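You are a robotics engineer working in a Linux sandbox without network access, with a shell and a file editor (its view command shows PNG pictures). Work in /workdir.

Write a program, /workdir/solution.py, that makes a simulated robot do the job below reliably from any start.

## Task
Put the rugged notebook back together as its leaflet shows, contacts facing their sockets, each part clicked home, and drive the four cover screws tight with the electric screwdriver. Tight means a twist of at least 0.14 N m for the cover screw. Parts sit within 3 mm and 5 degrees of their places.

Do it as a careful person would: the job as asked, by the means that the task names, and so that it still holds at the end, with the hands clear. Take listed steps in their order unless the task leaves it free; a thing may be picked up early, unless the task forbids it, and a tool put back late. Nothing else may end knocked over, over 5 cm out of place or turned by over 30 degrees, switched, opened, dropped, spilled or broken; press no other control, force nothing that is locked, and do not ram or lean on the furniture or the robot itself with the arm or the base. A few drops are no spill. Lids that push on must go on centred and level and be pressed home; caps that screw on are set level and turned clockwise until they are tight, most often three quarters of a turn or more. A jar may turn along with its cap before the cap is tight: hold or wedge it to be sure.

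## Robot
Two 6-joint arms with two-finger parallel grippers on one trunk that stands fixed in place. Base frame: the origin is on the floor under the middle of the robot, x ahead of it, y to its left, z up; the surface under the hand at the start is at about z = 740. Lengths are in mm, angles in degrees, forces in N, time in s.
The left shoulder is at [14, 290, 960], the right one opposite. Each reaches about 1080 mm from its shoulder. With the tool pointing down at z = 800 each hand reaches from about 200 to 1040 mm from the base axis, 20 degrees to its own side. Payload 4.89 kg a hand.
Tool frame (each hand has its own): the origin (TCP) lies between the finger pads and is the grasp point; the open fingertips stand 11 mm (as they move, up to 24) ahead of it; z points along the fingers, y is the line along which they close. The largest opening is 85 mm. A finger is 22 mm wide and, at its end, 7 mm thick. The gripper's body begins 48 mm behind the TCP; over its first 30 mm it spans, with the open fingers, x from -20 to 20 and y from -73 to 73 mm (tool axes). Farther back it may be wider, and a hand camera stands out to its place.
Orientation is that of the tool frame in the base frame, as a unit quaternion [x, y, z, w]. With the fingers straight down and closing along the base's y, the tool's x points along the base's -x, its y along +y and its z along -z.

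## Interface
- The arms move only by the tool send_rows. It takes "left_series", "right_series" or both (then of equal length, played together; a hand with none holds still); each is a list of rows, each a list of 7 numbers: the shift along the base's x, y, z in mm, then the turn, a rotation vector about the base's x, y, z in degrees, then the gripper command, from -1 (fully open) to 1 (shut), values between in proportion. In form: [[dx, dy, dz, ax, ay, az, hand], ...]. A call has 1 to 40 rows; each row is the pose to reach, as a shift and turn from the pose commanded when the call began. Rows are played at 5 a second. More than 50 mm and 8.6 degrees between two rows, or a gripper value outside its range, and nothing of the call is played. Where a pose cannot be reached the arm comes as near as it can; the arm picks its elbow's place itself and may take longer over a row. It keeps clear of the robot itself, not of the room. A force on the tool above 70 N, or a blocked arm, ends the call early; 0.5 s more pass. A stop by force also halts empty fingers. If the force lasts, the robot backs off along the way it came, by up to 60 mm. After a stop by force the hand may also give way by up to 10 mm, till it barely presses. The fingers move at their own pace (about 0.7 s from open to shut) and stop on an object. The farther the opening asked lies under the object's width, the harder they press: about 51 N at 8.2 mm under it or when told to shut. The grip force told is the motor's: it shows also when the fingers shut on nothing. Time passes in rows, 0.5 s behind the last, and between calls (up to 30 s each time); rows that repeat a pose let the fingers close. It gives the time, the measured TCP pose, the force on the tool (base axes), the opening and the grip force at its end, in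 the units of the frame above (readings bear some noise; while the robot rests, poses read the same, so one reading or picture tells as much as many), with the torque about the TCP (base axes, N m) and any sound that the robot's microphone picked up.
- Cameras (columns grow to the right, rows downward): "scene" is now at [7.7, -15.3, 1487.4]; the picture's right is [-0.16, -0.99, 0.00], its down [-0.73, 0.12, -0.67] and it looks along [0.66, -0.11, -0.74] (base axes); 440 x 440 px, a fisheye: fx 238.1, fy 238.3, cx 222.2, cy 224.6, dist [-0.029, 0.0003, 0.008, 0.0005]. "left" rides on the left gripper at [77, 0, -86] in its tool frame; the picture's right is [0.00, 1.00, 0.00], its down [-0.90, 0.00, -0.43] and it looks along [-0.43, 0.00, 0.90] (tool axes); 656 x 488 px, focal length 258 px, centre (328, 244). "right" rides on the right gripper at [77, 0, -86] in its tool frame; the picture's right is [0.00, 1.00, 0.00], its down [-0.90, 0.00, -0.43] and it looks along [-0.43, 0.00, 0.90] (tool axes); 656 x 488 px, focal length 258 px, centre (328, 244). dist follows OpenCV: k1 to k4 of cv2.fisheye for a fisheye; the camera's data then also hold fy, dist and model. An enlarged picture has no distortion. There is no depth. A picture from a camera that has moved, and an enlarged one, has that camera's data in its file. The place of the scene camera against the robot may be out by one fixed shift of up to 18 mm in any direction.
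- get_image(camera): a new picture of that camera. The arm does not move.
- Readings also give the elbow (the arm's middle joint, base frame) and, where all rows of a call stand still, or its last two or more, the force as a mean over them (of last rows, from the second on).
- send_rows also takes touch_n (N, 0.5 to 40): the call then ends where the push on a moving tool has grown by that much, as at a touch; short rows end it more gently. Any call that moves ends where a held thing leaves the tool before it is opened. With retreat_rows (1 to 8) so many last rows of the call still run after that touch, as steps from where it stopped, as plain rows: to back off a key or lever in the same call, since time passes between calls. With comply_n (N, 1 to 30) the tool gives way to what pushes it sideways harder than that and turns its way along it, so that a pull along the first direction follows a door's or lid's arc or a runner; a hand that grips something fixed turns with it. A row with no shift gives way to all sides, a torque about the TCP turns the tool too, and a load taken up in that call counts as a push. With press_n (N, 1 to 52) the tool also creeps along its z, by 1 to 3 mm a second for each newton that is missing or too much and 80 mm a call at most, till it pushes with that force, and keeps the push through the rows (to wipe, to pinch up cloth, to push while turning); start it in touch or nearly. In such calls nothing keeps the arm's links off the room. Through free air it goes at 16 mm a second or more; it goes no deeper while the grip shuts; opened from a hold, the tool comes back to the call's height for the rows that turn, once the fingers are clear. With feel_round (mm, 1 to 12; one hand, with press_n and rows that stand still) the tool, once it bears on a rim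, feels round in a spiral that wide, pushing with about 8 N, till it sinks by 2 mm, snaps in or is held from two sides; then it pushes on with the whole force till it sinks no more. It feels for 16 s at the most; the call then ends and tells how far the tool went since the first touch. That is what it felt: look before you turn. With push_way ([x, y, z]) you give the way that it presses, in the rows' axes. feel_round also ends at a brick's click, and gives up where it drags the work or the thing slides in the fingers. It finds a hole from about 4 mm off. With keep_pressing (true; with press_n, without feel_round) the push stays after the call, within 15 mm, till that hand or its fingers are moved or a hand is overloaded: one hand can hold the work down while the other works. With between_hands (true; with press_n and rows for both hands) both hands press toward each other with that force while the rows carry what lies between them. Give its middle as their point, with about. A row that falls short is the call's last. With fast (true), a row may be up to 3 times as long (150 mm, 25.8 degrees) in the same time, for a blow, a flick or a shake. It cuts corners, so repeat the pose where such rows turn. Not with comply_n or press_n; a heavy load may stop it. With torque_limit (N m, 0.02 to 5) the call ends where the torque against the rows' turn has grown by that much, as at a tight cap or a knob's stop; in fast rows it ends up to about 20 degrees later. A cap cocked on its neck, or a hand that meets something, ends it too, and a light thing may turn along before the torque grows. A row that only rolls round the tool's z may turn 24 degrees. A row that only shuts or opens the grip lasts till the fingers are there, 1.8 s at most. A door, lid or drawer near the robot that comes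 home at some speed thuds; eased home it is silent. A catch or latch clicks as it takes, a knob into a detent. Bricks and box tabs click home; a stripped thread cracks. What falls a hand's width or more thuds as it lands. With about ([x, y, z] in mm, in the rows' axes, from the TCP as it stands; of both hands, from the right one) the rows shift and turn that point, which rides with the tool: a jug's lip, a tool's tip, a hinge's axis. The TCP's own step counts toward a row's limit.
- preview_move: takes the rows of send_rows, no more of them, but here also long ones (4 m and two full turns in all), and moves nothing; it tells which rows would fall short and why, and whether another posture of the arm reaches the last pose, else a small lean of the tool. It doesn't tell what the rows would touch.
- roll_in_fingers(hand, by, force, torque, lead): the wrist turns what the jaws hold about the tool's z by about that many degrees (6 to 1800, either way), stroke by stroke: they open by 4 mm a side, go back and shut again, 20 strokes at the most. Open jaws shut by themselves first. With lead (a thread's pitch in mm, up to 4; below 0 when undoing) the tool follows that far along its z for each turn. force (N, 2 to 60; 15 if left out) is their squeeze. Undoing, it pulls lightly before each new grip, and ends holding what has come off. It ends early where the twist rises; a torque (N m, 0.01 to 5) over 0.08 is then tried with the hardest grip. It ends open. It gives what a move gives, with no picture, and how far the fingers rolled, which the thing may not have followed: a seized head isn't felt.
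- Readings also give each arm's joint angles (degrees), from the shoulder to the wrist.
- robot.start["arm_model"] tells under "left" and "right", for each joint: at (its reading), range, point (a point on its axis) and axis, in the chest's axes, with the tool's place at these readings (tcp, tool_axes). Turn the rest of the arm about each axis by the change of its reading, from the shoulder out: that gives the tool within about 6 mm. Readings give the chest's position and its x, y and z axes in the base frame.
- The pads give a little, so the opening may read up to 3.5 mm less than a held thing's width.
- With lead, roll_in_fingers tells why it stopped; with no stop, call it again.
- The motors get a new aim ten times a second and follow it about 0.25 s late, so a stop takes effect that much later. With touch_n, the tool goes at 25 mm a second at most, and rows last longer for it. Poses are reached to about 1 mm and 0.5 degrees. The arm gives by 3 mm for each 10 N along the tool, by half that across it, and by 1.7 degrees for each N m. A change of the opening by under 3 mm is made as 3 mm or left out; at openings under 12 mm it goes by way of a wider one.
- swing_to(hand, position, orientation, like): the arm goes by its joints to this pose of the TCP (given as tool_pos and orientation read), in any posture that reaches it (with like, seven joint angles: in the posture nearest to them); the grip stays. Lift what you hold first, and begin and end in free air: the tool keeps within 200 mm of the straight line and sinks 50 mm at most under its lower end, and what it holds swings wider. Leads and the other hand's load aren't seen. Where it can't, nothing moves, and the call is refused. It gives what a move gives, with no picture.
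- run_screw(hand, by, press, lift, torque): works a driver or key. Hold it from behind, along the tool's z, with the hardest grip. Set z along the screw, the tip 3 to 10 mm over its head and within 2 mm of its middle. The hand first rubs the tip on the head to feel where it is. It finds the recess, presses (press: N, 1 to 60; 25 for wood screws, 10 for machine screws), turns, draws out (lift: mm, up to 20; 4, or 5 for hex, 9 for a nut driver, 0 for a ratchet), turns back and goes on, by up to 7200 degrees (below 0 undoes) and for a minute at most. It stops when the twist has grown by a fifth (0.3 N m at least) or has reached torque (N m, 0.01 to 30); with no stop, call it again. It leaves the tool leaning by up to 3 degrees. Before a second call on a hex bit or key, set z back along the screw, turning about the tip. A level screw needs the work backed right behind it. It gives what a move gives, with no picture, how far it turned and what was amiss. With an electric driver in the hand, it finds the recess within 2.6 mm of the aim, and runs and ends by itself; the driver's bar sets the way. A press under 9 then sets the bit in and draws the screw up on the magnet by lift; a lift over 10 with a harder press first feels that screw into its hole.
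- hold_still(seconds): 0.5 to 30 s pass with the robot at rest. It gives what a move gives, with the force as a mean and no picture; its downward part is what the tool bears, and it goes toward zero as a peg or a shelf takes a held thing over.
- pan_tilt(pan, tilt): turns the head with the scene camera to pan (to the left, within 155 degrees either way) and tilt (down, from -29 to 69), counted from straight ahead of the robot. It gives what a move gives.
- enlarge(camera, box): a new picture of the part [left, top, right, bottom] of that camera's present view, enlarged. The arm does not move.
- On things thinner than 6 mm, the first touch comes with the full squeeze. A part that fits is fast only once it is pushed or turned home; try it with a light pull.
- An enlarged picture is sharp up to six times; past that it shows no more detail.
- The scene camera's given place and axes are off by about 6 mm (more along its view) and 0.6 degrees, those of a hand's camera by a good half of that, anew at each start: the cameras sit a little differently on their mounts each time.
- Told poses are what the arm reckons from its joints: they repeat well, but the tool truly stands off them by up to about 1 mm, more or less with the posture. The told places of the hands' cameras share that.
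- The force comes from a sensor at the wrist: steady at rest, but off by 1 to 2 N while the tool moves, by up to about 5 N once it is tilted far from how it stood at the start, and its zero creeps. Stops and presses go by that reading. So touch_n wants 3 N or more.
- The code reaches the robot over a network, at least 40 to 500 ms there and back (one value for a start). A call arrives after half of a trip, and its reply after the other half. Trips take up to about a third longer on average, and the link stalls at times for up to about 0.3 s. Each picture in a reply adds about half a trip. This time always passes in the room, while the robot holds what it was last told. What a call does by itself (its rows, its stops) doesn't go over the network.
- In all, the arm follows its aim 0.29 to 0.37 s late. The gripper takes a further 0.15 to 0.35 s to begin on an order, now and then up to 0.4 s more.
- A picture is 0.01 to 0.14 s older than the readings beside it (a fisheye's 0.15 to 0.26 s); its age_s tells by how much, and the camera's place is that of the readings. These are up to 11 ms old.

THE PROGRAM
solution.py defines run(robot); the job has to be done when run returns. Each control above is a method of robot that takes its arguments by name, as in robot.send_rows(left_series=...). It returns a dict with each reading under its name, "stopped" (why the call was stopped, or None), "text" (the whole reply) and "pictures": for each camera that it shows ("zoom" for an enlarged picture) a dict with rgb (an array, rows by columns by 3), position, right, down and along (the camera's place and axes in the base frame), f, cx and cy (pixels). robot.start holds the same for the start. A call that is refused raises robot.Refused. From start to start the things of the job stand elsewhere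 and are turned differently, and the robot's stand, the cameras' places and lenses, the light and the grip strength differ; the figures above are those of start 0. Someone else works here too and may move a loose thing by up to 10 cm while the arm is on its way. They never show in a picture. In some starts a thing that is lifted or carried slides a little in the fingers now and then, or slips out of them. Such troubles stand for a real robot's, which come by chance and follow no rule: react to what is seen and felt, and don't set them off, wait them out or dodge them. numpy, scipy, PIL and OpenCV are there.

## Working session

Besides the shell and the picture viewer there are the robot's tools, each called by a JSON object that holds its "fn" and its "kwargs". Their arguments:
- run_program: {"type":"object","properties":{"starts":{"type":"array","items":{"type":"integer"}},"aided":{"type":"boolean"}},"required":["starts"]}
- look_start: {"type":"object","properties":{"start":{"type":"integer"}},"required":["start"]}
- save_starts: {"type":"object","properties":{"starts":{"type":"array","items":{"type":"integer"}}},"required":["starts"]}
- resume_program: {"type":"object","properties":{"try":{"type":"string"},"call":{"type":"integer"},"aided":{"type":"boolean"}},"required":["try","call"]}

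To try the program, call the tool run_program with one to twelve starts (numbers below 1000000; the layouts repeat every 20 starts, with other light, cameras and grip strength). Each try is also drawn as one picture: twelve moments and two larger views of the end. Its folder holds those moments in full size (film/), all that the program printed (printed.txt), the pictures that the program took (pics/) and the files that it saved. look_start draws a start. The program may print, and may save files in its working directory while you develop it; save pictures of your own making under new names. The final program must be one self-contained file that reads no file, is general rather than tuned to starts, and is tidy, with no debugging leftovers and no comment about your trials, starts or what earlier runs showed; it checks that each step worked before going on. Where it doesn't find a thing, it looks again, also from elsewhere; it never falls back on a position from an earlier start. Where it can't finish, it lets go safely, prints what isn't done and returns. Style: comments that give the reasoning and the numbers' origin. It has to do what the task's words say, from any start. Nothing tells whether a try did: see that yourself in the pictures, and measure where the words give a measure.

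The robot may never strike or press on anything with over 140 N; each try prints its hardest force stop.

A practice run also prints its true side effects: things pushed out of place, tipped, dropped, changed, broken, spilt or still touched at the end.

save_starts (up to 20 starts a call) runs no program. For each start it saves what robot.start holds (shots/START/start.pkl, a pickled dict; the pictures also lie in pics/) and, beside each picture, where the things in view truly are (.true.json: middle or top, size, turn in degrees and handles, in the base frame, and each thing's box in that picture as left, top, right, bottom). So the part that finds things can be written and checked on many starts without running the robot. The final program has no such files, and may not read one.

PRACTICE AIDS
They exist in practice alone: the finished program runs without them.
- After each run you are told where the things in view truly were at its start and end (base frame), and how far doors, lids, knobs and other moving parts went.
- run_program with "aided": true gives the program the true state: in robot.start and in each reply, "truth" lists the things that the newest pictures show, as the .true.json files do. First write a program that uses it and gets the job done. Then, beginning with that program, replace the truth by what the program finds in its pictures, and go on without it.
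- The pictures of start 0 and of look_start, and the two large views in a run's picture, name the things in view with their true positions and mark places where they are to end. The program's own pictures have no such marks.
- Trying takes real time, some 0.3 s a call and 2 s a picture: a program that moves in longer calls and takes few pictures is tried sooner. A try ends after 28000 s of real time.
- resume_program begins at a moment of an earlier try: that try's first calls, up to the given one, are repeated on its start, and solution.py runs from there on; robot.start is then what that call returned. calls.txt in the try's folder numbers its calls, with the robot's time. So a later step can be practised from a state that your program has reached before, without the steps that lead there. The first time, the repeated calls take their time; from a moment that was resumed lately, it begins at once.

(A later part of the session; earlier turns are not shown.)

```bash
cd /workdir && cat dev/src/d_arm.py dev/src/a_geom.py
```

```text
# ----------------------------------------------------------------------------------------------
# One arm. Poses are those of the hand's frame: the tool's, turned so that it has the base's
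# axes when the fingers point down and close along y. Its camera is then on the robot's side.
# ----------------------------------------------------------------------------------------------

TOOL_TO_HAND = np.diag([-1.0, 1, -1, 1])
OPEN = 85.0
# From robot.start["arm_model"]: the stretched arm, its sideways offset, the wrist's two links and its roll range.
ARM_LENGTH, ARM_OFFSET, WRIST_LINK, HAND_LENGTH, ROLL_RANGE = 816.9, 133.0, 100.0, 242.0, 175.0
ROW_SHIFT, ROW_TURN = 48.0, 8.3    # just under what a row may hold
# The hand as balls (x, y, z, radius): fingers, both knuckles, body and camera; and the radii of the wrist's three joints.
HAND_BALLS = np.array([(0, 0, 0, 25), (0, 45, 55, 30), (0, -45, 55, 30), (0, 0, 110, 45), (-77, 0, 86, 30)])
WRIST_RADII = (50, 50, 62)


class Trouble(Exception):
    """A step has not worked."""


def finger_length(opening):
    """How far the fingertips stand ahead of the TCP; measured by touching a flat top."""
    return np.interp(opening, (0, 10, 20, 30, 40, 62, 85), (23.9, 24.2, 24.2, 23.5, 22.4, 18.4, 11.0))


def raised(frame, height):
    return shift(z=height) @ frame


def zoom_box(pixels, size):
    """The box round these pixels that has the picture's shape, lies inside it and enlarges six times at most."""
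    low, high = pixels.min(0), pixels.max(0)
    half = np.clip(max((high - low) / size), 1 / 6, 1) * size / 2
    middle = np.clip((low + high) / 2, half, size - half)
    return [int(round(value)) for value in (*(middle - half), *(middle + half))]


class Arm:
    def __init__(self, robot, side):
        self.robot, self.side, self.sign = robot, side, 1 if side == "left" else -1
        self.shoulder = np.add(robot.start["chest position"], robot.start["arm_model"][side]["point"][0])
        self.opening = OPEN
        self.load = None       # the piece that the fingers hold
        self.grip = None       # the hand's pose in that piece's frame
        self.origin = None     # the hand's pose when it took the piece
        self.heard = ""        # the replies since the caller last cleared it
        self.offset = np.zeros(3)    # what the told poses are out by; the two arms disagree by a mm or two
        self.read(robot.start)
        self.aim = self.pose   # rows count from the pose last commanded, so that is kept track of
        self.mount = np.eye(4)
        self.lens = View(robot.start["pictures"][side])
        self.camera = inv(self.pose) @ self.lens.told

    def read(self, reply):
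        tool = pose(reply[self.side + "_tool_pos"] + self.offset)
        tool[:3, :3] = Rotation.from_quat(reply[self.side + "_orientation"]).as_matrix()
        self.pose = tool @ TOOL_TO_HAND
        self.width, self.force = reply[self.side + "_width"], np.array(reply[self.side + "_wrist_force"])
        self.stopped = reply["stopped"] or ""
        self.heard += reply["text"]

    def call(self, control, **arguments):
        self.read(getattr(self.robot, control)(**arguments))
        # Shut fingers close up when their load goes; 2 mm is under the width of the thinnest one, the disk's tab.
        if self.load and ("left the tool" in self.stopped or self.width < max(2.0, 0.75 * self.load.width)):
            lost, self.aim = self.load, self.pose
            self.give_up_load()
            raise Trouble(f"the {lost.name} slipped out of the fingers")

    def give_up_load(self):
        """Notes where the load was last, which is where a search for it will begin."""
        if self.load:
            self.load.pose, self.load = self.pose @ inv(self.grip), None

    def correct(self, mount, offset):
        self.mount, self.offset = mount, self.offset + offset
        self.pose, self.aim = pose(offset) @ self.pose, pose(offset) @ self.aim

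    # -- What the arm can reach

    def bearing(self, hand):
        """The direction of the upright plane that the arm's long links lie in."""
        x, y, _ = apply(hand, (0, 0, HAND_LENGTH)) - self.shoulder
        return np.degrees(np.arctan2(y, x) + self.sign * np.arcsin(min(1, ARM_OFFSET / np.hypot(x, y))))

    def roll(self, hand):
        return wrap(yaw_of(hand) - self.bearing(hand))

    def wrist(self, hand):
        """The places of the wrist's three joints, from the hand's end to the forearm's."""
        across, last = spin(self.bearing(hand))[:3, 1], apply(hand, (0, 0, HAND_LENGTH))
        middle = last - WRIST_LINK * unit(np.cross(across, hand[:3, 2]))
        return np.array([last, middle, middle + self.sign * ARM_OFFSET * across])

    def balls(self, hand):
        """The centres and radii of balls that hold the hand and the wrist."""
        return np.vstack([apply(hand, HAND_BALLS[:, :3]), self.wrist(hand)]), np.r_[HAND_BALLS[:, 3], WRIST_RADII]

    def spare_reach(self, hand):
        return ARM_LENGTH - norm(self.wrist(hand)[-1] - self.shoulder)

    def within_reach(self, hand, pivot, spare=10.0):
        """The pose, leant toward the shoulder about `pivot` by as little as brings it into reach."""
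        axis = unit(np.cross(np.subtract(pivot, self.shoulder), (0, 0, 1)))
        for angle in np.arange(0, 40, 0.25):
            leant = pose(pivot, angle * axis) @ pose(np.negative(pivot)) @ hand
            if self.spare_reach(leant) >= spare:
                return leant
        raise Trouble("it lies out of reach")

    # -- Moving

    def path(self, start, goal, step=ROW_SHIFT, turn=ROW_TURN):
        """The poses along a straight line. The hand turns the way round that keeps its roll in range."""
        first, last = (np.concatenate([end[:3, 3], lean_and_yaw(end)[0], [self.bearing(end) + self.roll(end)]])
                       for end in (start, goal))
        way = last - first
        count = int(max(norm(way[:3]) / step, 1.03 * norm(way[3:]) / turn)) + 1
        return [pose(row[:3], row[3:6]) @ spin(row[6]) for row in np.linspace(first, last, count + 1)[1:]]

    def play(self, poses, **options):
        """Sends the poses as rows, 40 to a call and well short of half a turn. Tells if all were played."""
        while poses:
            rows = [[*(each[:3, 3] - self.aim[:3, 3]), *rotation_vector(each @ inv(self.aim)),
                     1 - 2 * self.opening / OPEN] for each in poses[:40]]
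            rows = list(itertools.takewhile(lambda row: norm(row[3:6]) < 150, rows))
            self.call("send_rows", **{self.side + "_series": np.round(rows, 3).tolist()}, **options)
            if self.stopped:
                self.aim = self.pose
                return False
            self.aim, poses = poses[len(rows) - 1], poses[len(rows):]
        return True

    def go(self, goal, step=None, settle=0):
        """A move through free air, at half speed with a load. `settle` rows let it come fully to rest."""
        pace = 0.6 if self.load else 1.0
        for allowed in (1.5, 2.0, 4.0) if settle else (4.0, 4.0, 5.0):    # mm; a stretched arm comes less close
            if not self.play(self.path(self.aim, goal, step or pace * ROW_SHIFT, pace * ROW_TURN) + [goal] * settle):
                self.back_off()
                raise Trouble("the arm was stopped on its way")
            if norm(self.pose[:3, 3] - goal[:3, 3]) < allowed:
                return
            if norm(self.force) > 15:    # more than any load weighs
                self.back_off()
                raise Trouble("the hand has run into something")
            self.aim = self.pose
        raise Trouble("the arm does not get where it is sent")

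    def feel(self, start, goal, force=4.0, step=2.0):
        """Goes to `start` and creeps on to `goal`. Tells whether it touched something on the way."""
        self.go(start, settle=1)
        self.aim = self.pose    # so that the first row takes out what the arm is still off by
        return not self.play([start] + self.path(start, goal, step, 1.0) + [goal], touch_n=force)

    def press(self, force, **options):
        """Pushes on for 1.6 s. This leaves the commanded pose deep in the work: `back_off` has to follow."""
        self.play([self.aim] * 8, press_n=force, **options)

    def back_off(self, way=(0, 0, 1)):
        """One long row, longer than the 25 mm that the arm gives under the hardest press."""
        self.play([pose(np.multiply(way, 45.0)) @ self.aim] * 2)
        self.aim = self.pose

    def set_fingers(self, opening):
        self.give_up_load()
        self.opening = opening
        self.play([self.aim] * 4)

    def grasp(self, piece, grip, wary=15):
        """Feels the last `wary` mm down round the piece, shuts the fingers and checks that they hold its width."""
        hand = piece.pose @ grip
        if self.feel(hand @ shift(z=wary), hand):
            if (inv(hand) @ self.pose)[2, 3] > 6:
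                raise Trouble(f"the fingers came down on something beside the {piece.name}")
            # Fingertips that meet the top that the piece lies on need room to grow longer as they shut.
            self.go(self.pose @ shift(z=finger_length(piece.width) - finger_length(piece.opening) + 0.6))
        self.set_fingers(0.0)
        if abs(self.width - piece.width) > max(1.5, 0.06 * piece.width):
            self.set_fingers(piece.opening)
            raise Trouble(f"the fingers did not close on the {piece.name}")
        self.load, self.origin, self.heard = piece, self.pose, ""
        self.grip = inv(piece.pose) @ self.pose
        self.grip[:3, 3] -= self.grip[:3, 1] * ((self.grip[:3, 3] - grip[:3, 3]) @ self.grip[:3, 1])    # the pads centre it

    # -- Looking

    def look(self, points, margin=6):
        """A picture from the hand's camera, enlarged onto the given points."""
        pixels = self.lens.pixels(apply(inv(self.pose @ self.camera @ self.mount), points))
        box = zoom_box(np.vstack([pixels - margin, pixels + margin]), np.array(self.lens.image.shape[1::-1]))
        return View(self.robot.enlarge(camera=self.side, box=box)["pictures"]["zoom"], self.mount, self.offset)

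    def clear_of_fingers(self, edges):
        """Those edge points, given in the hand's frame, that the gripping fingers do not hide from the camera."""
        eye, hidden = self.camera[:3, 3], False
        for x in (-12, 0, 12):
            share = (x - eye[0]) / np.maximum(edges[:, :1] - eye[0], 1e-3)
            _, y, z = (eye + share * (edges[:, :3] - eye)).T
            up, out = z + finger_length(self.load.width), np.abs(y) - self.load.width / 2
            hidden = hidden | (share[:, 0] < 1.02) & (up > -1) & (out > -1) & (out < 16 + up / 2)
        return edges[~hidden]

    def see_grip(self):
        """Corrects the grip by what the camera shows, since things slide in the fingers.

        Returns the share of the load's edges that were met.
        """
        edges = placed(self.load.edges, inv(self.grip))
        view = self.look(apply(self.pose, edges[:, :3]), margin=20)
        edges, fits = self.clear_of_fingers(edges), []
        for along, slide, swing in itertools.product((0, 6, -6), (0, 4, 8), (0, 5, -5)):
            fits.append(fit([view], edges, self.pose @ pose((along, 0, -slide), (0, swing, 0)), HELD))
            if fits[-1].score > SURE:
                break
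        found = best(fits)
        self.grip = self.grip @ inv(found.pose) @ self.pose
        return found.score

    def viewpoint(self, target, height, yaw=0.0, lean=0.0, off=8.0):
        """The hand's pose with its camera `height` over the target, which it sees `off` degrees toward the fingers.

        The picture is clear of the fingers from -18 to 34 degrees, so 8 is the middle of that.
        """
        eye = shift(-height * np.tan(np.radians(off)), 0, height) @ pose(-self.camera[:3, 3])
        return self.within_reach(pose(target, (0, -lean, 0)) @ spin(yaw) @ eye, target)
import itertools

import cv2
import numpy as np
from scipy.optimize import least_squares
from scipy.spatial.transform import Rotation

# ----------------------------------------------------------------------------------------------
# Rigid poses, as 4 x 4 matrices (mm, degrees)
# ----------------------------------------------------------------------------------------------

inv = np.linalg.inv
norm = np.linalg.norm


def pose(position=(0, 0, 0), turn=(0, 0, 0)):
    """The pose at `position`, turned by the rotation vector `turn`."""
    result = np.eye(4)
    result[:3, :3] = cv2.Rodrigues(np.radians(np.asarray(turn, float)))[0]
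    result[:3, 3] = position
    return result


def shift(x=0.0, y=0.0, z=0.0):
    return pose((x, y, z))


def spin(degrees):
    return pose(turn=(0, 0, degrees))


def moved_to(frame, position):
    result = frame.copy()
    result[:3, 3] = position
    return result


def apply(frame, points):
    return np.asarray(points, float) @ frame[:3, :3].T + frame[:3, 3]


def rotation_vector(frame):
    return Rotation.from_matrix(frame[:3, :3]).as_rotvec(degrees=True)


def lean_and_yaw(frame):
    """Splits a turn into a yaw about the vertical and then a lean about a level axis."""
    up = frame[:3, 2]
    axis = np.cross((0, 0, 1), up)
    lean = axis / max(norm(axis), 1e-9) * np.degrees(np.arctan2(norm(axis), up[2]))
    level = pose(turn=-lean) @ frame
    return lean, np.degrees(np.arctan2(level[1, 0], level[0, 0]))


def tilt_of(frame):
    return norm(lean_and_yaw(frame)[0])


def yaw_of(frame):
    return lean_and_yaw(frame)[1]


def wrap(degrees, period=360.0):
    return (degrees + period / 2) % period - period / 2


def unit(vector):
    return vector / np.maximum(norm(vector, axis=-1, keepdims=True), 1e-9)
```

```bash
cd /workdir && cat dev/src/e_bench.py dev/src/c_models.py
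```

```text
# ----------------------------------------------------------------------------------------------
# The bench: finding things on it and getting about over it
# ----------------------------------------------------------------------------------------------

# The TCP's height on the way. It keeps fingertips and loads over the notebook's feet, 50 above the table,
# and is no higher, so that whatever slips does not fall far.
WAY_HEIGHT = TABLE + 92
HANDLE_RADIUS = 27.0    # over the corners of the driver's handle
# The part of the table that the arms reach, in squares that one enlarged picture resolves.
TILES, TILE_HALF = [(x, y) for x in (450, 780) for y in (165, -165, 495, -495)], 170
# The clear ground round the notebook, in its frame. The hands keep to it: beyond stand the leaflet and other jobs' gear.
BENCH_LOW, BENCH_HIGH = (-270, -400), (275, 590)
PATCH_HALF = 145    # of the squares of it that one enlarged picture from a hand resolves a screw in


def within(frame, low, high, point):
    """Whether the point is over the rectangle with these corners in that frame."""
    local = apply(inv(frame), point)[:2]
    return np.all((local >= low) & (local <= high))


def flat_on_table(frame):
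    return pose((frame[0, 3], frame[1, 3], TABLE), (0, 0, yaw_of(frame)))


def gap(first, second, radius):
    """How far a point on the rim of a thing moves from one of its poses to the other, at the most."""
    between = inv(first) @ second
    return norm(between[:3, 3]) + radius * np.radians(norm(rotation_vector(between)))


class Bench:
    def __init__(self, robot):
        self.robot = robot
        self.arms = [Arm(robot, "left"), Arm(robot, "right")]
        self.notebook = Thing("notebook", NOTEBOOK_EDGES, TABLE, 3)
        self.driver = screwdriver()
        self.upright = None                # the top of the standing driver, the one tall thing among the work
        self.scene_offset = np.zeros(3)    # what the scene camera's told place is out by
        self.tiles = []

    # -- Getting about

    def clearance(self, arm, hand):
        """The gap between the standing driver and the hand or its wrist."""
        if self.upright is None:
            return np.inf
        centres, radii = arm.balls(hand)
        beside, over = norm((centres - self.upright)[:, :2], axis=1) - HANDLE_RADIUS, centres[:, 2] - self.upright[2]
        return min(np.hypot(np.maximum(beside, 0), np.maximum(over, 0)) - radii)

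    def move(self, arm, goal, opening=None, height=WAY_HEIGHT):
        """Up to the way's height, across and down. Where the driver is in the way, round the robot's side of it or over it.

        The fingers go to the new `opening` only once they are up.
        """
        def ends(height):
            return [arm.within_reach(raised(end, height - end[2, 3]), end[:3, 3], 2) if end[2, 3] < height else end
                    for end in (arm.aim, goal)]

        def clear(route):
            gaps = [self.clearance(arm, hand) for leg in zip(route, route[1:]) for hand in [leg[0]] + arm.path(*leg, 15)]
            return min(gaps) >= min(20, gaps[0], gaps[-1]) - 1

        route = ends(height)
        if not clear(route):
            route[1:1] = [moved_to(end, (min(end[0, 3], self.upright[0] - 150), end[1, 3], end[2, 3])) for end in route]
        if not clear(route):
            route = ends(self.upright[2] + 60)
        for point in route:
            if not np.allclose(point, arm.aim) and not np.allclose(point, goal):
                arm.go(point)
            arm.opening = arm.opening if opening is None else opening
        arm.go(goal, settle=1)

    def park(self, arm):
        """Out to its own side, clear of the work, of the other arm and of the scene camera's view."""
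        place = shift(430, arm.sign * 560, TABLE + 310)
        if norm(arm.aim[:3, 3] - place[:3, 3]) > 10:
            self.move(arm, place)

    def travel(self, arm, goal, opening=None, height=WAY_HEIGHT):
        self.park(self.arms[arm is self.arms[0]])
        self.move(arm, goal, opening, height)

    def arm_for(self, point):
        """The arm that is at work already, if it reaches the point with ease, else the nearer one."""
        return min(self.arms, key=lambda arm: max(750, norm(point - arm.shoulder)) + 0.01 * norm(point - arm.aim[:3, 3]))

    def choose(self, grip, places, turns=(0, 180)):
        """The arm and the variant of the grip that leave most room at each of the thing's `places`.

        The grip may be turned about the fingers, or leant in the plane of the pads where a straight one
        is out of reach. Else the camera is best on the robot's side, away from the leaflet's stand.
        """
        def merit(arm, turn, lean):
            hands = [place @ grip @ spin(turn) @ pose(turn=(0, lean, 0)) for place in places]
            reach = min(min(arm.spare_reach(hand), ROLL_RANGE - abs(arm.roll(hand))) for hand in hands)
            room = min(self.clearance(arm, hand) for hand in hands)
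            return (20 * min(reach, 3) + min(room, 20) - 2 * abs(lean) - 0.05 * abs(yaw_of(hands[0]))
                    + 0.005 * arm.sign * sum(hand[1, 3] for hand in hands))

        arm, turn, lean = max(itertools.product(self.arms, turns, range(-12, 13)), key=lambda option: merit(*option))
        return arm, grip @ spin(turn) @ pose(turn=(0, lean, 0))

    # -- Finding things

    def survey(self):
        """Enlarged pictures of the whole table from the scene camera, with the arms out of the way."""
        for arm in self.arms:
            self.park(arm)
        scene = self.robot.get_image(camera="scene")["pictures"]["scene"]
        axes, size = np.array([scene["right"], scene["down"], scene["along"]]), np.array(scene["rgb"].shape[1::-1])
        self.tiles = []
        for tile in TILES:
            corners = square(tile, TILE_HALF + 70, TABLE) + square(tile, TILE_HALF - 40, self.driver.rest + 20)
            rays = (np.array(corners) - scene["position"]) @ axes.T
            angles = np.arctan2(norm(rays[:, :2], axis=1), rays[:, 2])    # a fisheye draws angles, near enough
            pixels = (scene["cx"], scene["cy"]) + scene["f"] * angles[:, None] * unit(rays[:, :2])
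            self.tiles.append(self.robot.enlarge(camera="scene", box=zoom_box(pixels, size))["pictures"]["zoom"])

    def seen_in_survey(self, thing, slack=LEVEL):
        """The likeliest few poses of the thing in the last survey."""
        fits = [search(View(picture, offset=self.scene_offset), thing, tile, TILE_HALF, thing.rest, slack)
                for picture, tile in zip(self.tiles, TILES)]
        fits.sort(key=lambda found: -found.merit)
        return [found.pose for found in fits[:3] if found.merit > 0.5]

    def overlook(self, y):
        """Four pictures, with their middles, of the bench's whole depth round this y of the notebook's, from high up."""
        middle = apply(self.notebook.pose, (0, y, 0))
        arm = self.arms[int(y < 0)]
        self.travel(arm, arm.viewpoint(middle, 450), OPEN)
        return [(arm.look(square(each, PATCH_HALF + 40, TABLE)), each) for each in square(middle, PATCH_HALF, TABLE)]

    def calibrate(self, arm, first):
        """Finds the notebook and how the arm's camera really sits on its mount, from the four nuts.

        Turning the hand tells an offset of the camera from one of the notebook; changes of height
        and lean tell a tilt of the camera from an offset. The first arm says where the notebook
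        is, and the second one's readings are shifted to agree.
        """
        nuts, sightings = [(x, y, NUT_HEIGHT) for x, y in HOLES], []
        for yaw, lean, height in ((0, 0, 270), (80, 0, 250), (0, 25, 260), (-80, 0, 250), (0, 0, 200)):
            places = apply(self.notebook.pose, nuts)
            self.travel(arm, arm.viewpoint(places.mean(0), height, yaw, lean), OPEN)
            if first and not sightings:
                view = arm.look(apply(self.notebook.pose, NOTEBOOK_EDGES[:, :3]), margin=45)
                found = search(view, self.notebook, places.mean(0), 60, TABLE, AFLOAT)
                if found.merit < FOUND:
                    raise Trouble("the notebook is not where it seemed to be")
                self.notebook.pose, places = flat_on_table(found.pose), apply(found.pose, nuts)
            view = arm.look(places, margin=35)
            for nut, place in zip(nuts, places):
                found = best(fit([view], NUT, guess, (5, 5, 3, 0.01, 0.01, 0.01), 1)
                             for guess in candidates(view, NUT, place, 15, place[2], 0.6, [0], 2))
                if found.score > 0.5 and found.seen == 1:
                    sightings.append((view, nut, view.project(found.position)))

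        def misses(values):
            notebook, mount = self.notebook.pose @ pose(values[:3], values[3:6]), pose(values[6:9], values[9:])
            # A nut is seen to 0.3 mm from 250 mm off. The notebook lies flat; a camera is out by some mm and 0.5 degrees.
            return np.concatenate([(view.pixels(apply(inv(view.told @ mount) @ notebook, nut)) - pixel)
                                   * 250 / view.focal / 0.3 for view, nut, pixel in sightings]
                                  + [values / (20, 20, 0.7, 0.1, 0.1, 5, 5, 5, 8, 0.5, 0.5, 0.5)])

        result = least_squares(misses, np.zeros(12), loss="soft_l1")
        if len(sightings) < 12 or np.median(np.abs(result.fun)) > 1:
            raise Trouble("the notebook's nuts do not show clearly")
        seen = self.notebook.pose @ pose(result.x[:3], result.x[3:6])
        if first:
            self.notebook.pose = flat_on_table(seen)
        arm.correct(pose(result.x[6:9], result.x[9:]), (self.notebook.pose - seen)[:3, 3])

    def get_bearings(self):
        """Finds the notebook and the driver from afar, then calibrates the cameras on the notebook."""
        self.robot.pan_tilt(pan=0, tilt=50)
        self.survey()
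        notebooks, drivers = (self.seen_in_survey(thing, AFLOAT) for thing in (self.notebook, self.driver))
        if not notebooks or not drivers:
            raise Trouble("the notebook or the screwdriver is not in sight")
        self.notebook.pose = flat_on_table(notebooks[0])
        self.upright = np.array([*drivers[0][:2, 3], self.driver.rest])
        for arm in self.arms[::-1]:
            self.calibrate(arm, arm is self.arms[1])
        error = (self.notebook.pose - notebooks[0])[:3, 3]
        self.scene_offset, self.driver.pose = self.scene_offset + error, pose(error) @ drivers[0]
        self.locate(self.driver)
        self.upright = self.driver.pose[:3, 3]

    def hover_over(self, point, height):
        """Brings a camera over the point, or as near to that as the standing driver allows; returns its arm."""
        arm = self.arm_for(point)
        hand = arm.viewpoint(point, height, off=15)
        while self.clearance(arm, hand) < 15:
            hand = arm.within_reach(shift(-10, 0, 10) @ hand, point)
        self.travel(arm, hand, OPEN)
        return arm

    def examine(self, thing, point, heights):
        """Looks for the thing from right above `point`: close by, then as far off as it may have been moved."""
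        for _ in range(3):
            if not within(self.notebook.pose, BENCH_LOW, BENCH_HIGH, point):
                break
            arm, tried = self.hover_over(point, 170 + thing.radius), []
            for half, z in itertools.product((35, 140), heights):
                if z == heights[0]:
                    view = arm.look(square(point, half + thing.radius, z))
                tried.append((settle_pose([view], thing, search(view, thing, point, half, z).pose), view))
                if tried[-1][0].merit > SURE:
                    break
            found, view = max(tried, key=lambda each: each[0].merit)
            if found.merit < 0.5:
                return None
            moved, point = norm(found.position[:2] - point[:2]), found.position
            if moved < 50:
                thing.pose = found.pose
                return view if found.merit > FOUND else None
        return None

    def places_to_look(self, thing):
        """Where it was last seen, where the survey showed it, and where it seems to be from high over the bench."""
        if thing.pose is not None:
            yield thing.pose[:3, 3]
        yield from (guess[:3, 3] for guess in self.seen_in_survey(thing))
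        for y in (-140, 330):
            fits = [search(view, thing, middle, PATCH_HALF + 10, thing.rest, AFLOAT) for view, middle in self.overlook(y)]
            yield from (found.position for found in sorted(fits, key=lambda found: -found.merit) if found.merit > 0.45)

    def locate(self, thing, heights=()):
        """Sets the thing's pose and returns the picture that shows it. `heights` are others that it may lie on."""
        for point in self.places_to_look(thing):
            view = self.examine(thing, np.array([*point[:2], thing.rest]), [thing.rest, *(set(heights) - {thing.rest})])
            if view:
                return view
        raise Trouble(f"the {thing.name} is nowhere to be seen")

    def find_notebook(self):
        """Looks for the notebook anew. The calibrated pose is the finer one, and is kept if it still holds."""
        known = self.notebook.pose
        self.locate(self.notebook)
        seen = flat_on_table(self.notebook.pose)
        self.notebook.pose = known if gap(known, seen, 100) < 2.5 else seen

    def see_notebook(self, arm):
        """The notebook's pose as seen from where the hand stands, which takes out the arm's own error there.

        If it has been moved, its new pose is noted and None is returned. The fingers and their load
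        may hide up to two thirds of its edges, so it is the better fit that counts, not the score.
        """
        known, yaw = self.notebook.pose, yaw_of(self.notebook.pose)
        view = arm.look(apply(known, self.notebook.edges[:, :3]), margin=25)
        here = fit([view], self.notebook.edges, known, (0.5, 0.5, 0.1, 0.02, 0.02, 0.1), 1.5)
        there = search(view, self.notebook, known[:3, 3], 110, TABLE, yaws=(yaw - 15, yaw + 15))
        if max(here.merit, there.merit) < 0.25:
            raise Trouble("the notebook is no longer where it was")
        if there.merit < here.merit + 0.06 or gap(known, flat_on_table(there.pose), 100) < 2.5:
            return here.pose
        self.notebook.pose = flat_on_table(there.pose)
        return None


# ----------------------------------------------------------------------------------------------
# The things of the job. Sizes are in mm, measured in close pictures. Each thing's frame has its
# origin in the middle of its underside and, once it is fitted, the same axes as the notebook's.
# ----------------------------------------------------------------------------------------------

TABLE = 740.0    # the height of the table top, from the task

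# The notebook lies belly up. Its origin is on the table under the middle of the bay, with y
# toward the optical drive's slot.
DECK = 40.0      # its belly, and the top of the fitted cover
DECK_LOW, DECK_HIGH = (-120, -105), (120, 235)    # its corners
HOLES = [(-98, 83), (98, 83), (98, -83), (-98, -83)]    # the brass nuts that take the screws; the last two are at its rim
NUT_HEIGHT = 37.3
NUT = np.vstack([disc(0, 0, 0, 3.8, YELLOW), disc(0, 0, 0, 1.9, DARK, 12)])
DECK_EDGES = np.vstack([
    rectangle(13.7, 46.1, 122.8, 158.1, 40.4, LIGHT),             # the barcode sticker
    rectangle(-48.1, -13.9, 139.8, 200.3, 40.4, LIGHT),           # the job note
    rectangle(-108.5, 108.5, -93.5, 93.5, 39.3, DARK, 10)])       # the rim of the bay
NOTEBOOK_EDGES = np.vstack([DECK_EDGES] + [disc(x, y, NUT_HEIGHT, 3.8, YELLOW) for x, y in HOLES])

MEMORY_EDGES = np.vstack([
    rectangle(-33.9, 33.9, -15, 15, 2, GREEN)[23:],               # the board, but for its row of contacts
    line((-31.8, -12.2, 2), (31.8, -12.2, 2), YELLOW, (0, 1, 0)),  # the contacts' inner end
    rectangle(-22.1, 22.1, -5.6, 7.6, 3.5, LIGHT, 2)])            # the label
DISK_EDGES = np.vstack([
    rectangle(-34.2, 34.2, -49.2, 49.2, 7, EITHER, 6),            # the bright metal case
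    rectangle(-29.1, 29.1, -35.9, 44.2, 7, LIGHT),                # the label, set back from the plug
    rectangle(1.4, 13.5, 17.4, 38.6, 7, DARK, 2),                 # its logo and barcode, which tell its ends apart
    rectangle(-22, -12, -27, -6.5, 7, DARK),
    block(-1.85, 1.85, -13.6, 13.6, 7, 18.6, BLUE, 2)])           # the tab
BATTERY_EDGES = np.vstack([
    block(-26.9, 26.9, -64.9, 64.9, 0.4, 16.3, BLACK, 4),
    rectangle(-27.2, -20.9, 27.9, 50.1, 17.1, YELLOW, 1)])        # the contact patch
DRIVE_EDGES = np.vstack([
    rectangle(24.5, 51.4, -49.5, 21.5, 12.3, YELLOW),             # the laser warning
    rectangle(-51.7, -31.6, -32.7, 33.4, 12.3, EITHER, 4),        # the white label
    line((-64, -65.2, 12.3), (64, -65.2, 12.3), EITHER, (0, -1, 0), 6),
    line((-64, -65, 12.3), (-64, 60, 12.3), EITHER, (-1, 0, 0), 6),
    line((64, -65, 12.3), (64, 60, 12.3), EITHER, (1, 0, 0), 6),
    line((-64, 73, 22.3), (64, 73, 22.3), DARK, (0, 1, 0), 4, FAR_SIDE),    # the black bezel
    line((-64, 73, 0.3), (64, 73, 0.3), DARK, (0, 1, 0), 4, NEAR_SIDE),
    line((-64, 63, 22.3), (64, 63, 22.3), DARK, (0, -1, 0), 4, FAR_SIDE),
    line((-64, 63, 12.3), (64, 63, 12.3), DARK, (0, -1, 0), 4, NEAR_SIDE)])
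BEZEL_EDGES = line((-64, 72.5, 22.3), (64, 72.5, 22.3), DARK, (0, 1, 0), 4)    # all that shows of the fitted drive
COVER_EDGES = np.vstack([
    rectangle(-108.1, 108.1, -93.1, 93.1, 3, EITHER, 8),
    rectangle(40.05, 62.45, 40, 70.4, 3, LIGHT, 2),               # the test sticker
    rectangle(-42, -20, -74.8, -21.9, 3, DARK),                   # the two vents
    rectangle(-70, -48, -74.8, -21.9, 3, DARK)] + [disc(x, y, 3, 3.1, EITHER, 8) for x, y in HOLES])
CLOSED_NOTEBOOK_EDGES = np.vstack([DECK_EDGES, placed(COVER_EDGES, shift(z=DECK - 3))])
COVER_HOLE = disc(0, 0, 0, 3.1, DARK)

STAND_HEIGHT = 10.0
STAND_EDGES = np.vstack([rectangle(-15, 15, -61, 61, STAND_HEIGHT, BLUE), rectangle(-15, 15, -61, 61, 0, BLUE, 3, NEAR_SIDE)])
STAND_HOLES = [(0, y, 4) for y in (45, 15, -15, -45)]    # where the screws' tips rest
# A screw's origin is its tip. It is 16 long with a head of 9 by 4, which shows as a grey disc on the stand's blue.
SCREW_LENGTH = 16.0
SCREW_ON_BLUE = disc(0, 0, 15.5, 4.45, YELLOW, 24)
SCREW_HEAD = np.vstack([disc(0, 0, 0, 3.65, LIGHT, 24), disc(0, 0, 0, 2.95, DARK, 24),    # the ring round its recess
                        disc(0, 0, -0.9, 4.45, EITHER, 24)])
SCREW_SOLIDS = [np.vstack([disc(0, 0, z, radius, EITHER)[:, :3] for z, radius in rings])
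                for rings in ([(0, 1.4), (1, 2), (12, 2)], [(12, 4.5), (15, 4.5), (16, 3.7)])]    # shank and head
# A fallen screw may stay on its flat tip or its head. Mostly it lies, on its tip and its head's rim, 76.6 degrees over.
LYING = shift(13, 0, 1.6) @ pose(turn=(0, -76.6, 0))    # the head is then over the origin and the tip along x
SCREW_POSTURES = [np.eye(4), pose((0, 0, SCREW_LENGTH), (180, 0, 0))] + [spin(yaw) @ LYING for yaw in range(0, 360, 10)]
# It is then taken with the fingertips just off the ground, its head 6 mm from the pads' edge so that the tip stands out.
LYING_GRIP = inv(LYING) @ shift(-5, 0, 24.6)

# The driver's origin is the white cross on the end of its handle, with the bit 220 below it.
DRIVER_LENGTH = 220.0
CROSS_ARM = np.vstack([line((1.2, 1.2, 0), (5.1, 1.2, 0), LIGHT, (0, 1, 0), 1.1),
                       line((1.2, -1.2, 0), (5.1, -1.2, 0), LIGHT, (0, -1, 0), 1.1),
                       line((5.1, -1.2, 0), (5.1, 1.2, 0), LIGHT, (1, 0, 0), 1.1)])
DRIVER_EDGES = np.vstack([placed(CROSS_ARM, spin(turn)) for turn in (0, 90, 180, 270)]
                         + [rounded_block((-21, -21, -107.4), (21, 21, 0), 6.25, BLUE, 4)])
BLOCK_HEIGHT, BLOCK_DEPTH = 70.0, 64.0    # the wooden block that it stands in, and how deep
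BLOCK_HOLE = disc(0, 0, 0, 4.4, DARK)
BLOCK_EDGES = np.vstack([block(-35, 35, -52.5, 52.5, 0, BLOCK_HEIGHT, YELLOW, 8), placed(BLOCK_HOLE, shift(z=BLOCK_HEIGHT))])


class Thing:
    """`rest` is the height of its origin as it is laid out, `grain` the mm to a pixel that a search for it needs."""

    def __init__(self, name, edges, rest, grain, outline=None):
        self.name, self.edges, self.rest, self.grain = name, edges, rest, grain
        self.outline = edges if outline is None else outline    # the edges to search with, all near one level
        self.radius = norm(edges[:, :2], axis=1).max()
        self.pose = None    # where it was last seen


class Piece(Thing):
    """A thing to be picked up. `grip` is the hand's pose in its frame, `width` what lies between the
    pads and `opening` what the fingers have room to open to."""

    def __init__(self, name, edges, rest, grain, grip, width, opening, outline=None):
        super().__init__(name, edges, rest, grain, outline)
        self.grip, self.width, self.opening = grip, width, opening


class Part(Piece):
    """A part of the notebook; `seat` is its place in the notebook's frame."""

    def __init__(self, name, edges, rest, grain, grip, width, opening, seat):
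        super().__init__(name, edges, rest, grain, grip, width, opening)
        self.seat = pose(seat)
        self.baulked = None    # its pose when the fingers last failed to take it


def parts_in_order():
    """The leaflet's steps. The grips leave the fingertips just clear of whatever lies under the pads."""
    return [Part("memory module", MEMORY_EDGES, TABLE + 14, 1.5, shift(z=19.7), 30, 44, (-52, 56.7, 24)),
            Part("hard disk", DISK_EDGES, TABLE, 1.5, shift(z=33) @ spin(90), 4.2, 20, (-50, -30.3, 17)),
            Part("battery", BATTERY_EDGES, TABLE, 2, shift(z=25) @ spin(90), 54, 68, (55.8, 0, 17)),
            Part("optical drive", DRIVE_EDGES, TABLE + 19.3, 2, shift(0, 68, 37.9), 9.9, 22, (0.3, 172.5, 19.8)),
            Part("base cover", COVER_EDGES, TABLE, 2.5, shift(z=28.5), 12.9, 28, (0, 0, 37))]


def cover_screw():
    """Gripped with the fingertips 1 mm over the stand and the head between the pads' ends."""
    return Piece("screw", SCREW_ON_BLUE, TABLE + 4, 0.5, shift(z=31.2), 8.7, 20)


def screwdriver():
    """Gripped high enough for the hand's camera to see the cross under the palm."""
    top_face = DRIVER_EDGES[(DRIVER_EDGES[:, 2] > -7) & (np.abs(DRIVER_EDGES[:, 5]) < 0.5)]
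    return Piece("screwdriver", DRIVER_EDGES, TABLE + BLOCK_HEIGHT - BLOCK_DEPTH + DRIVER_LENGTH, 1.5,
                 shift(z=-26), 42.2, 70, top_face)
```

```bash
cd /workdir && python3 dev/st.py 039; python3 dev/st.py 041; cat dev/lg.sh; cat dev/screws.py; cat dev/rv.py
```

```text
3 END t 581 38/38/38/10/25 2#71:the hard disk slipped out of the fingers. | 8#236:LIMIT
6 END t 653 38/38/38/38/38 2#66:the hard disk no longer lies where it was seen. | 2#83:the hard disk slipped out of the fingers. | 2#97:the hard disk slipped out of the fingers. | 10#311:grip s0.93 [-0.2, 0.0, -3.0, 0.2, 0.2, -0.4] | 10#318:grip s0.80 [-0.2, -0.3, -7.7, -0.1, 0.6, -0.3]
10 END t 726 52/25/25/38/38 3#93:the battery slipped out of the fingers. | 6#192:the screw slipped out of the fingers. | 9#263:the stand is empty and no fallen screw is to be seen. | 9#279:the stand is empty and no fallen screw is to be seen. | 9#295:the stand is empty and no fallen screw is to be seen. | 9#311:the stand is empty and no fallen screw is to be seen. | 9#327:the stand is empty and no fallen screw is to be seen. | 9#343:the stand is empty and no fallen screw is to be seen. | 9#359:the stand is empty and no fallen screw is to be seen. | 9#375:the stand is empty and no fallen screw is to be seen. | 9#377:setting screw 4 in its hole; driving the screws and putting 
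11 END t 588 38/38/25/25/38 
15 END t 613 38/25/38/38/38 4#128:LIMIT
20 END t 554 52/38/25/25/38 
21 END t 645 52/25/38/25/25 2#75:the hard disk slipped out of the fingers. | 2#97:grip s0.91 [-0.8, -0.1, 0.8, -0.1, -3.0, 0.1] | 5#174:the base cover slipped out of the fingers. | 10#305:grip s0.94 [-0.1, -0.3, -6.2, 0.2, 0.0, -0.2]
22 END t 570 38/38/38/25/38 
24 END t 629 52/25/38/25/38 3#92:the fingers came down on something beside the battery.
25 END t 601 52/38/25/25/38 2#69:the hard disk slipped out of the fingers. | 5#159:the base cover slipped out of the fingers.
26 END t 621 52/38/38/25/25 2#67:the hard disk no longer lies where it was seen.
27 END t 687 52/38/38/25/38 3#90:the fingers came down on something beside the battery.
10 END t 677 52/25/25/38/38 2#75:grip s0.91 [-0.8, 0.0, -6.3, -0.1, -0.8, 0.0] | 9#240:LIMIT | 10#254:grip s0.89 [0.4, 0.2, -3.9, 0.0, -0.0, 0.0]
28 END t 608 52/52/25/38/38 2#75:grip s0.75 [-0.7, 0.3, -7.0, 0.3, -0.6, -0.2] | 3#99:the battery slipped out of the fingers. | 5#172:the base cover slipped out of the fingers.
29 END t 609 38/25/38/38/38 5#149:the base cover no longer lies where it was seen.
30 END t 540 52/25/38/38/38 
31 END t 669 52/25/38/25/38 
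32 END t 663 52/38/38/25/25 
33 END t 205  1#48:the memory module slipped out of the fingers. | 1#60:the memory module slipped out of the fingers. | 1#71:the fingers came down on something beside the memory module. | 1#80:LIMIT | 1#81:the arm was stopped on its way. | 1#92:the fingers came down on something beside the memory module. | 1#103:the fingers came down on something beside the memory module. | 1#113:the fingers came down on something beside the memory module. | 1#122:LIMIT | 1#123:the arm was stopped on its way. | 1#124:fitting the memory module; fitting the hard disk; fitting th
34 END t 612 38/38/52/10/25 2#70:the hard disk slipped out of the fingers. | 2#83:the hard disk slipped out of the fingers.
35 END t 542 38/25/38/25/38 10#258:grip s0.94 [0.4, -0.4, -2.9, -0.1, 0.1, -0.0]
36 END t 617 52/25/25/25/25 2#74:grip s0.68 [1.2, -0.7, -7.1, 0.1, 0.5, 0.2] | 10#256:grip s0.91 [-0.5, 0.2, -5.3, 0.1, -0.0, -0.1]
37 END t 583 52/38/38/38/38 7#202:feel_round z-1]}
38 END t 733 52/38/25/38/38 2#73:the fingers did not close on the hard disk. | 2#88:the hard disk slipped out of the fingers. | 6#213:the screw slipped out of the fingers. | 7#245:the screw slipped out of the fingers. | 10#354:grip s0.94 [0.1, 0.2, -2.6, 0.1, 0.4, 0.1] | 10#359:grip s0.88 [-0.3, 0.0, -5.3, -0.1, 0.2, 0.2]
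#!/bin/bash
# lg.sh run from to : compact log between call numbers
awk -v a=$2 -v b=$3 '/^#/{n=substr($1,2)+0} n>=a&&n<=b' /workdir/runs/$1/log.txt | python3 -W ignore -c "
import sys,re
prev=''
for l in sys.stdin:
    l=l.rstrip()
    if re.match(r'\s+(search|settle_pose|locate|fit take_screw|choose)',l): continue
    if ' enlarge ' in l:
        t=' '.join(x for x in re.findall(r'\w+\[[^\]]*\]y-?\d+t\d+',l) if re.match('${4:-screw}\[',x) and not x.endswith('780]'+x.split(']')[1]))
        l=' '.join(l.split()[:4])+' '+t.replace(', ',',')
        if prev.split()[2:3]==['enlarge'] and prev.split()[4:]==l.split()[4:]: continue
    prev=l
    l=re.sub(r' F \[(-?[01]\.\d, ){2}-?[01]\.\d\]','',l).replace('-0.0','0').replace('0.0 ','0 ').replace('stopped in row','STOP').replace(' (right hand)','').replace(' (left hand)','')
    print(re.sub(r' t\d+','',l,1)[:${5:-150}])
"
import sys,glob,re,numpy as np
for d in sorted(glob.glob(f'/workdir/runs/{sys.argv[1]}_start*'),key=lambda d:int(d.split('start')[1])):
    L=open(d+'/log.txt').read().split('\n'); N=[l for l in L if l.startswith('offsets')]
    N=np.array([float(x) for x in N[0].split(' N ')[1].split()[:2]]+[740]); out=[]; seen=[]; n=''
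    for l in L:
        if l.startswith('#'): n=l.split()[0]
        if ' enlarge ' in l:
            for m in re.finditer(r'screw\[(.*?)\]y(-?\d+)t(\d+)',l):
                c=np.array(eval(m.group(1)))-N; t=int(m.group(3))
                if (t<15 and (abs(c[2]-12)<2 or c[2]>52 or abs(c[2]-40)<2)) or c[2]>56: continue
                if all(np.linalg.norm(c-s)>6 for s in seen): seen.append(c); out.append(f'@{c.round().astype(int).tolist()}t{t}'.replace(' ',''))
            for m in re.finditer(r'screwdriver\[(.*?)\]',l): drv=(np.array(eval(m.group(1)))-N)[:2].round().astype(int).tolist()
        if l.startswith('!!!!!'):
            w=l.split(': ',1)[-1][:34].replace('the screw slipped out of the finge','DROP').replace('the stand is empty and no fallen s','unseen').replace('!!!!! The notebook is back togethe','OK')
            if not out or not out[-1].endswith(w): out.append(n+w)
        m=re.match(r'\s+(topple|move_into_the_open|find_fallen_screw)',l)
        if m: out.append({'t':'topple','m':'moved','f':'found'}[m.group(1)[0]])
        if 'its limit' in l: out.append(n+'LIMIT')
    print(d.split('start')[1],'drv',drv,' '.join(out))
exec(open('/workdir/dev/dv.py').read())
import re
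for f in sorted(glob.glob('/workdir/dev/src/[d-z]_*.py')): exec(compile(open(f).read(),f,'exec'))
def T6(v):
    v=[float(x) for x in (v.split() if isinstance(v,str) else v)]; return pose(v[:3],(v[3],v[4],0))@spin(v[5])
class Run:
    def __init__(s,name):
        s.d='/workdir/runs/'+name; s.L=open(s.d+'/log.txt').read().split('\n')
        st=sorted(glob.glob(s.d+'/state*.pkl'),key=lambda f:int(re.findall(r'state(\d+)',f)[0]))
        s.st=pickle.load(open(st[-1],'rb')); s.mount=dict(zip(('left','right'),s.st['mounts'])); s.off=dict(zip(('left','right'),s.st.get('offsets',[(0,0,0)]*2))); s.N=s.st['things']['notebook']
        s.calls={int(l.split()[0][1:]):(i,l) for i,l in enumerate(s.L) if l.startswith('#')}
        fs=sorted([f for f in glob.glob(s.d+'/pics/*.png') if not os.path.basename(f).startswith('000')],key=lambda f:int(os.path.basename(f).split('_')[0]))
        ns=[n for n,(i,l) in s.calls.items() if l.split()[2] in('enlarge','get_image')]
        s.files=dict(zip(ns[::-1],fs[::-1]))
    def view(s,n):
        h=s.calls[n][1].split()[3]; f=s.files[n]
        return View(loadpic(f),s.mount.get(h,np.eye(4)),s.off.get(h,(0,0,0)))
    def hand(s,n):
        h=s.calls[n][1].split()[3][0]
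        for k in range(n,0,-1):
            l=s.calls[k][1]
            if l.split()[2]==h: return T6(re.search(r' \[([-\d. ]+)\] F',l).group(1))
    def before(s,pat):
        "call numbers of the last picture before each line that matches"
        out=[];n=None;step=None
        for l in s.L:
            if l.startswith('====='): step=int(l.split()[1])
            if l.startswith('#') and ' enlarge ' in l: n=int(l.split()[0][1:])
            if re.search(pat,l) and (not out or out[-1][0]!=n): out.append((n,step,l))
        return out
PARTS=parts_in_order()
def flip(im): return im[::-1,::-1].copy()
```

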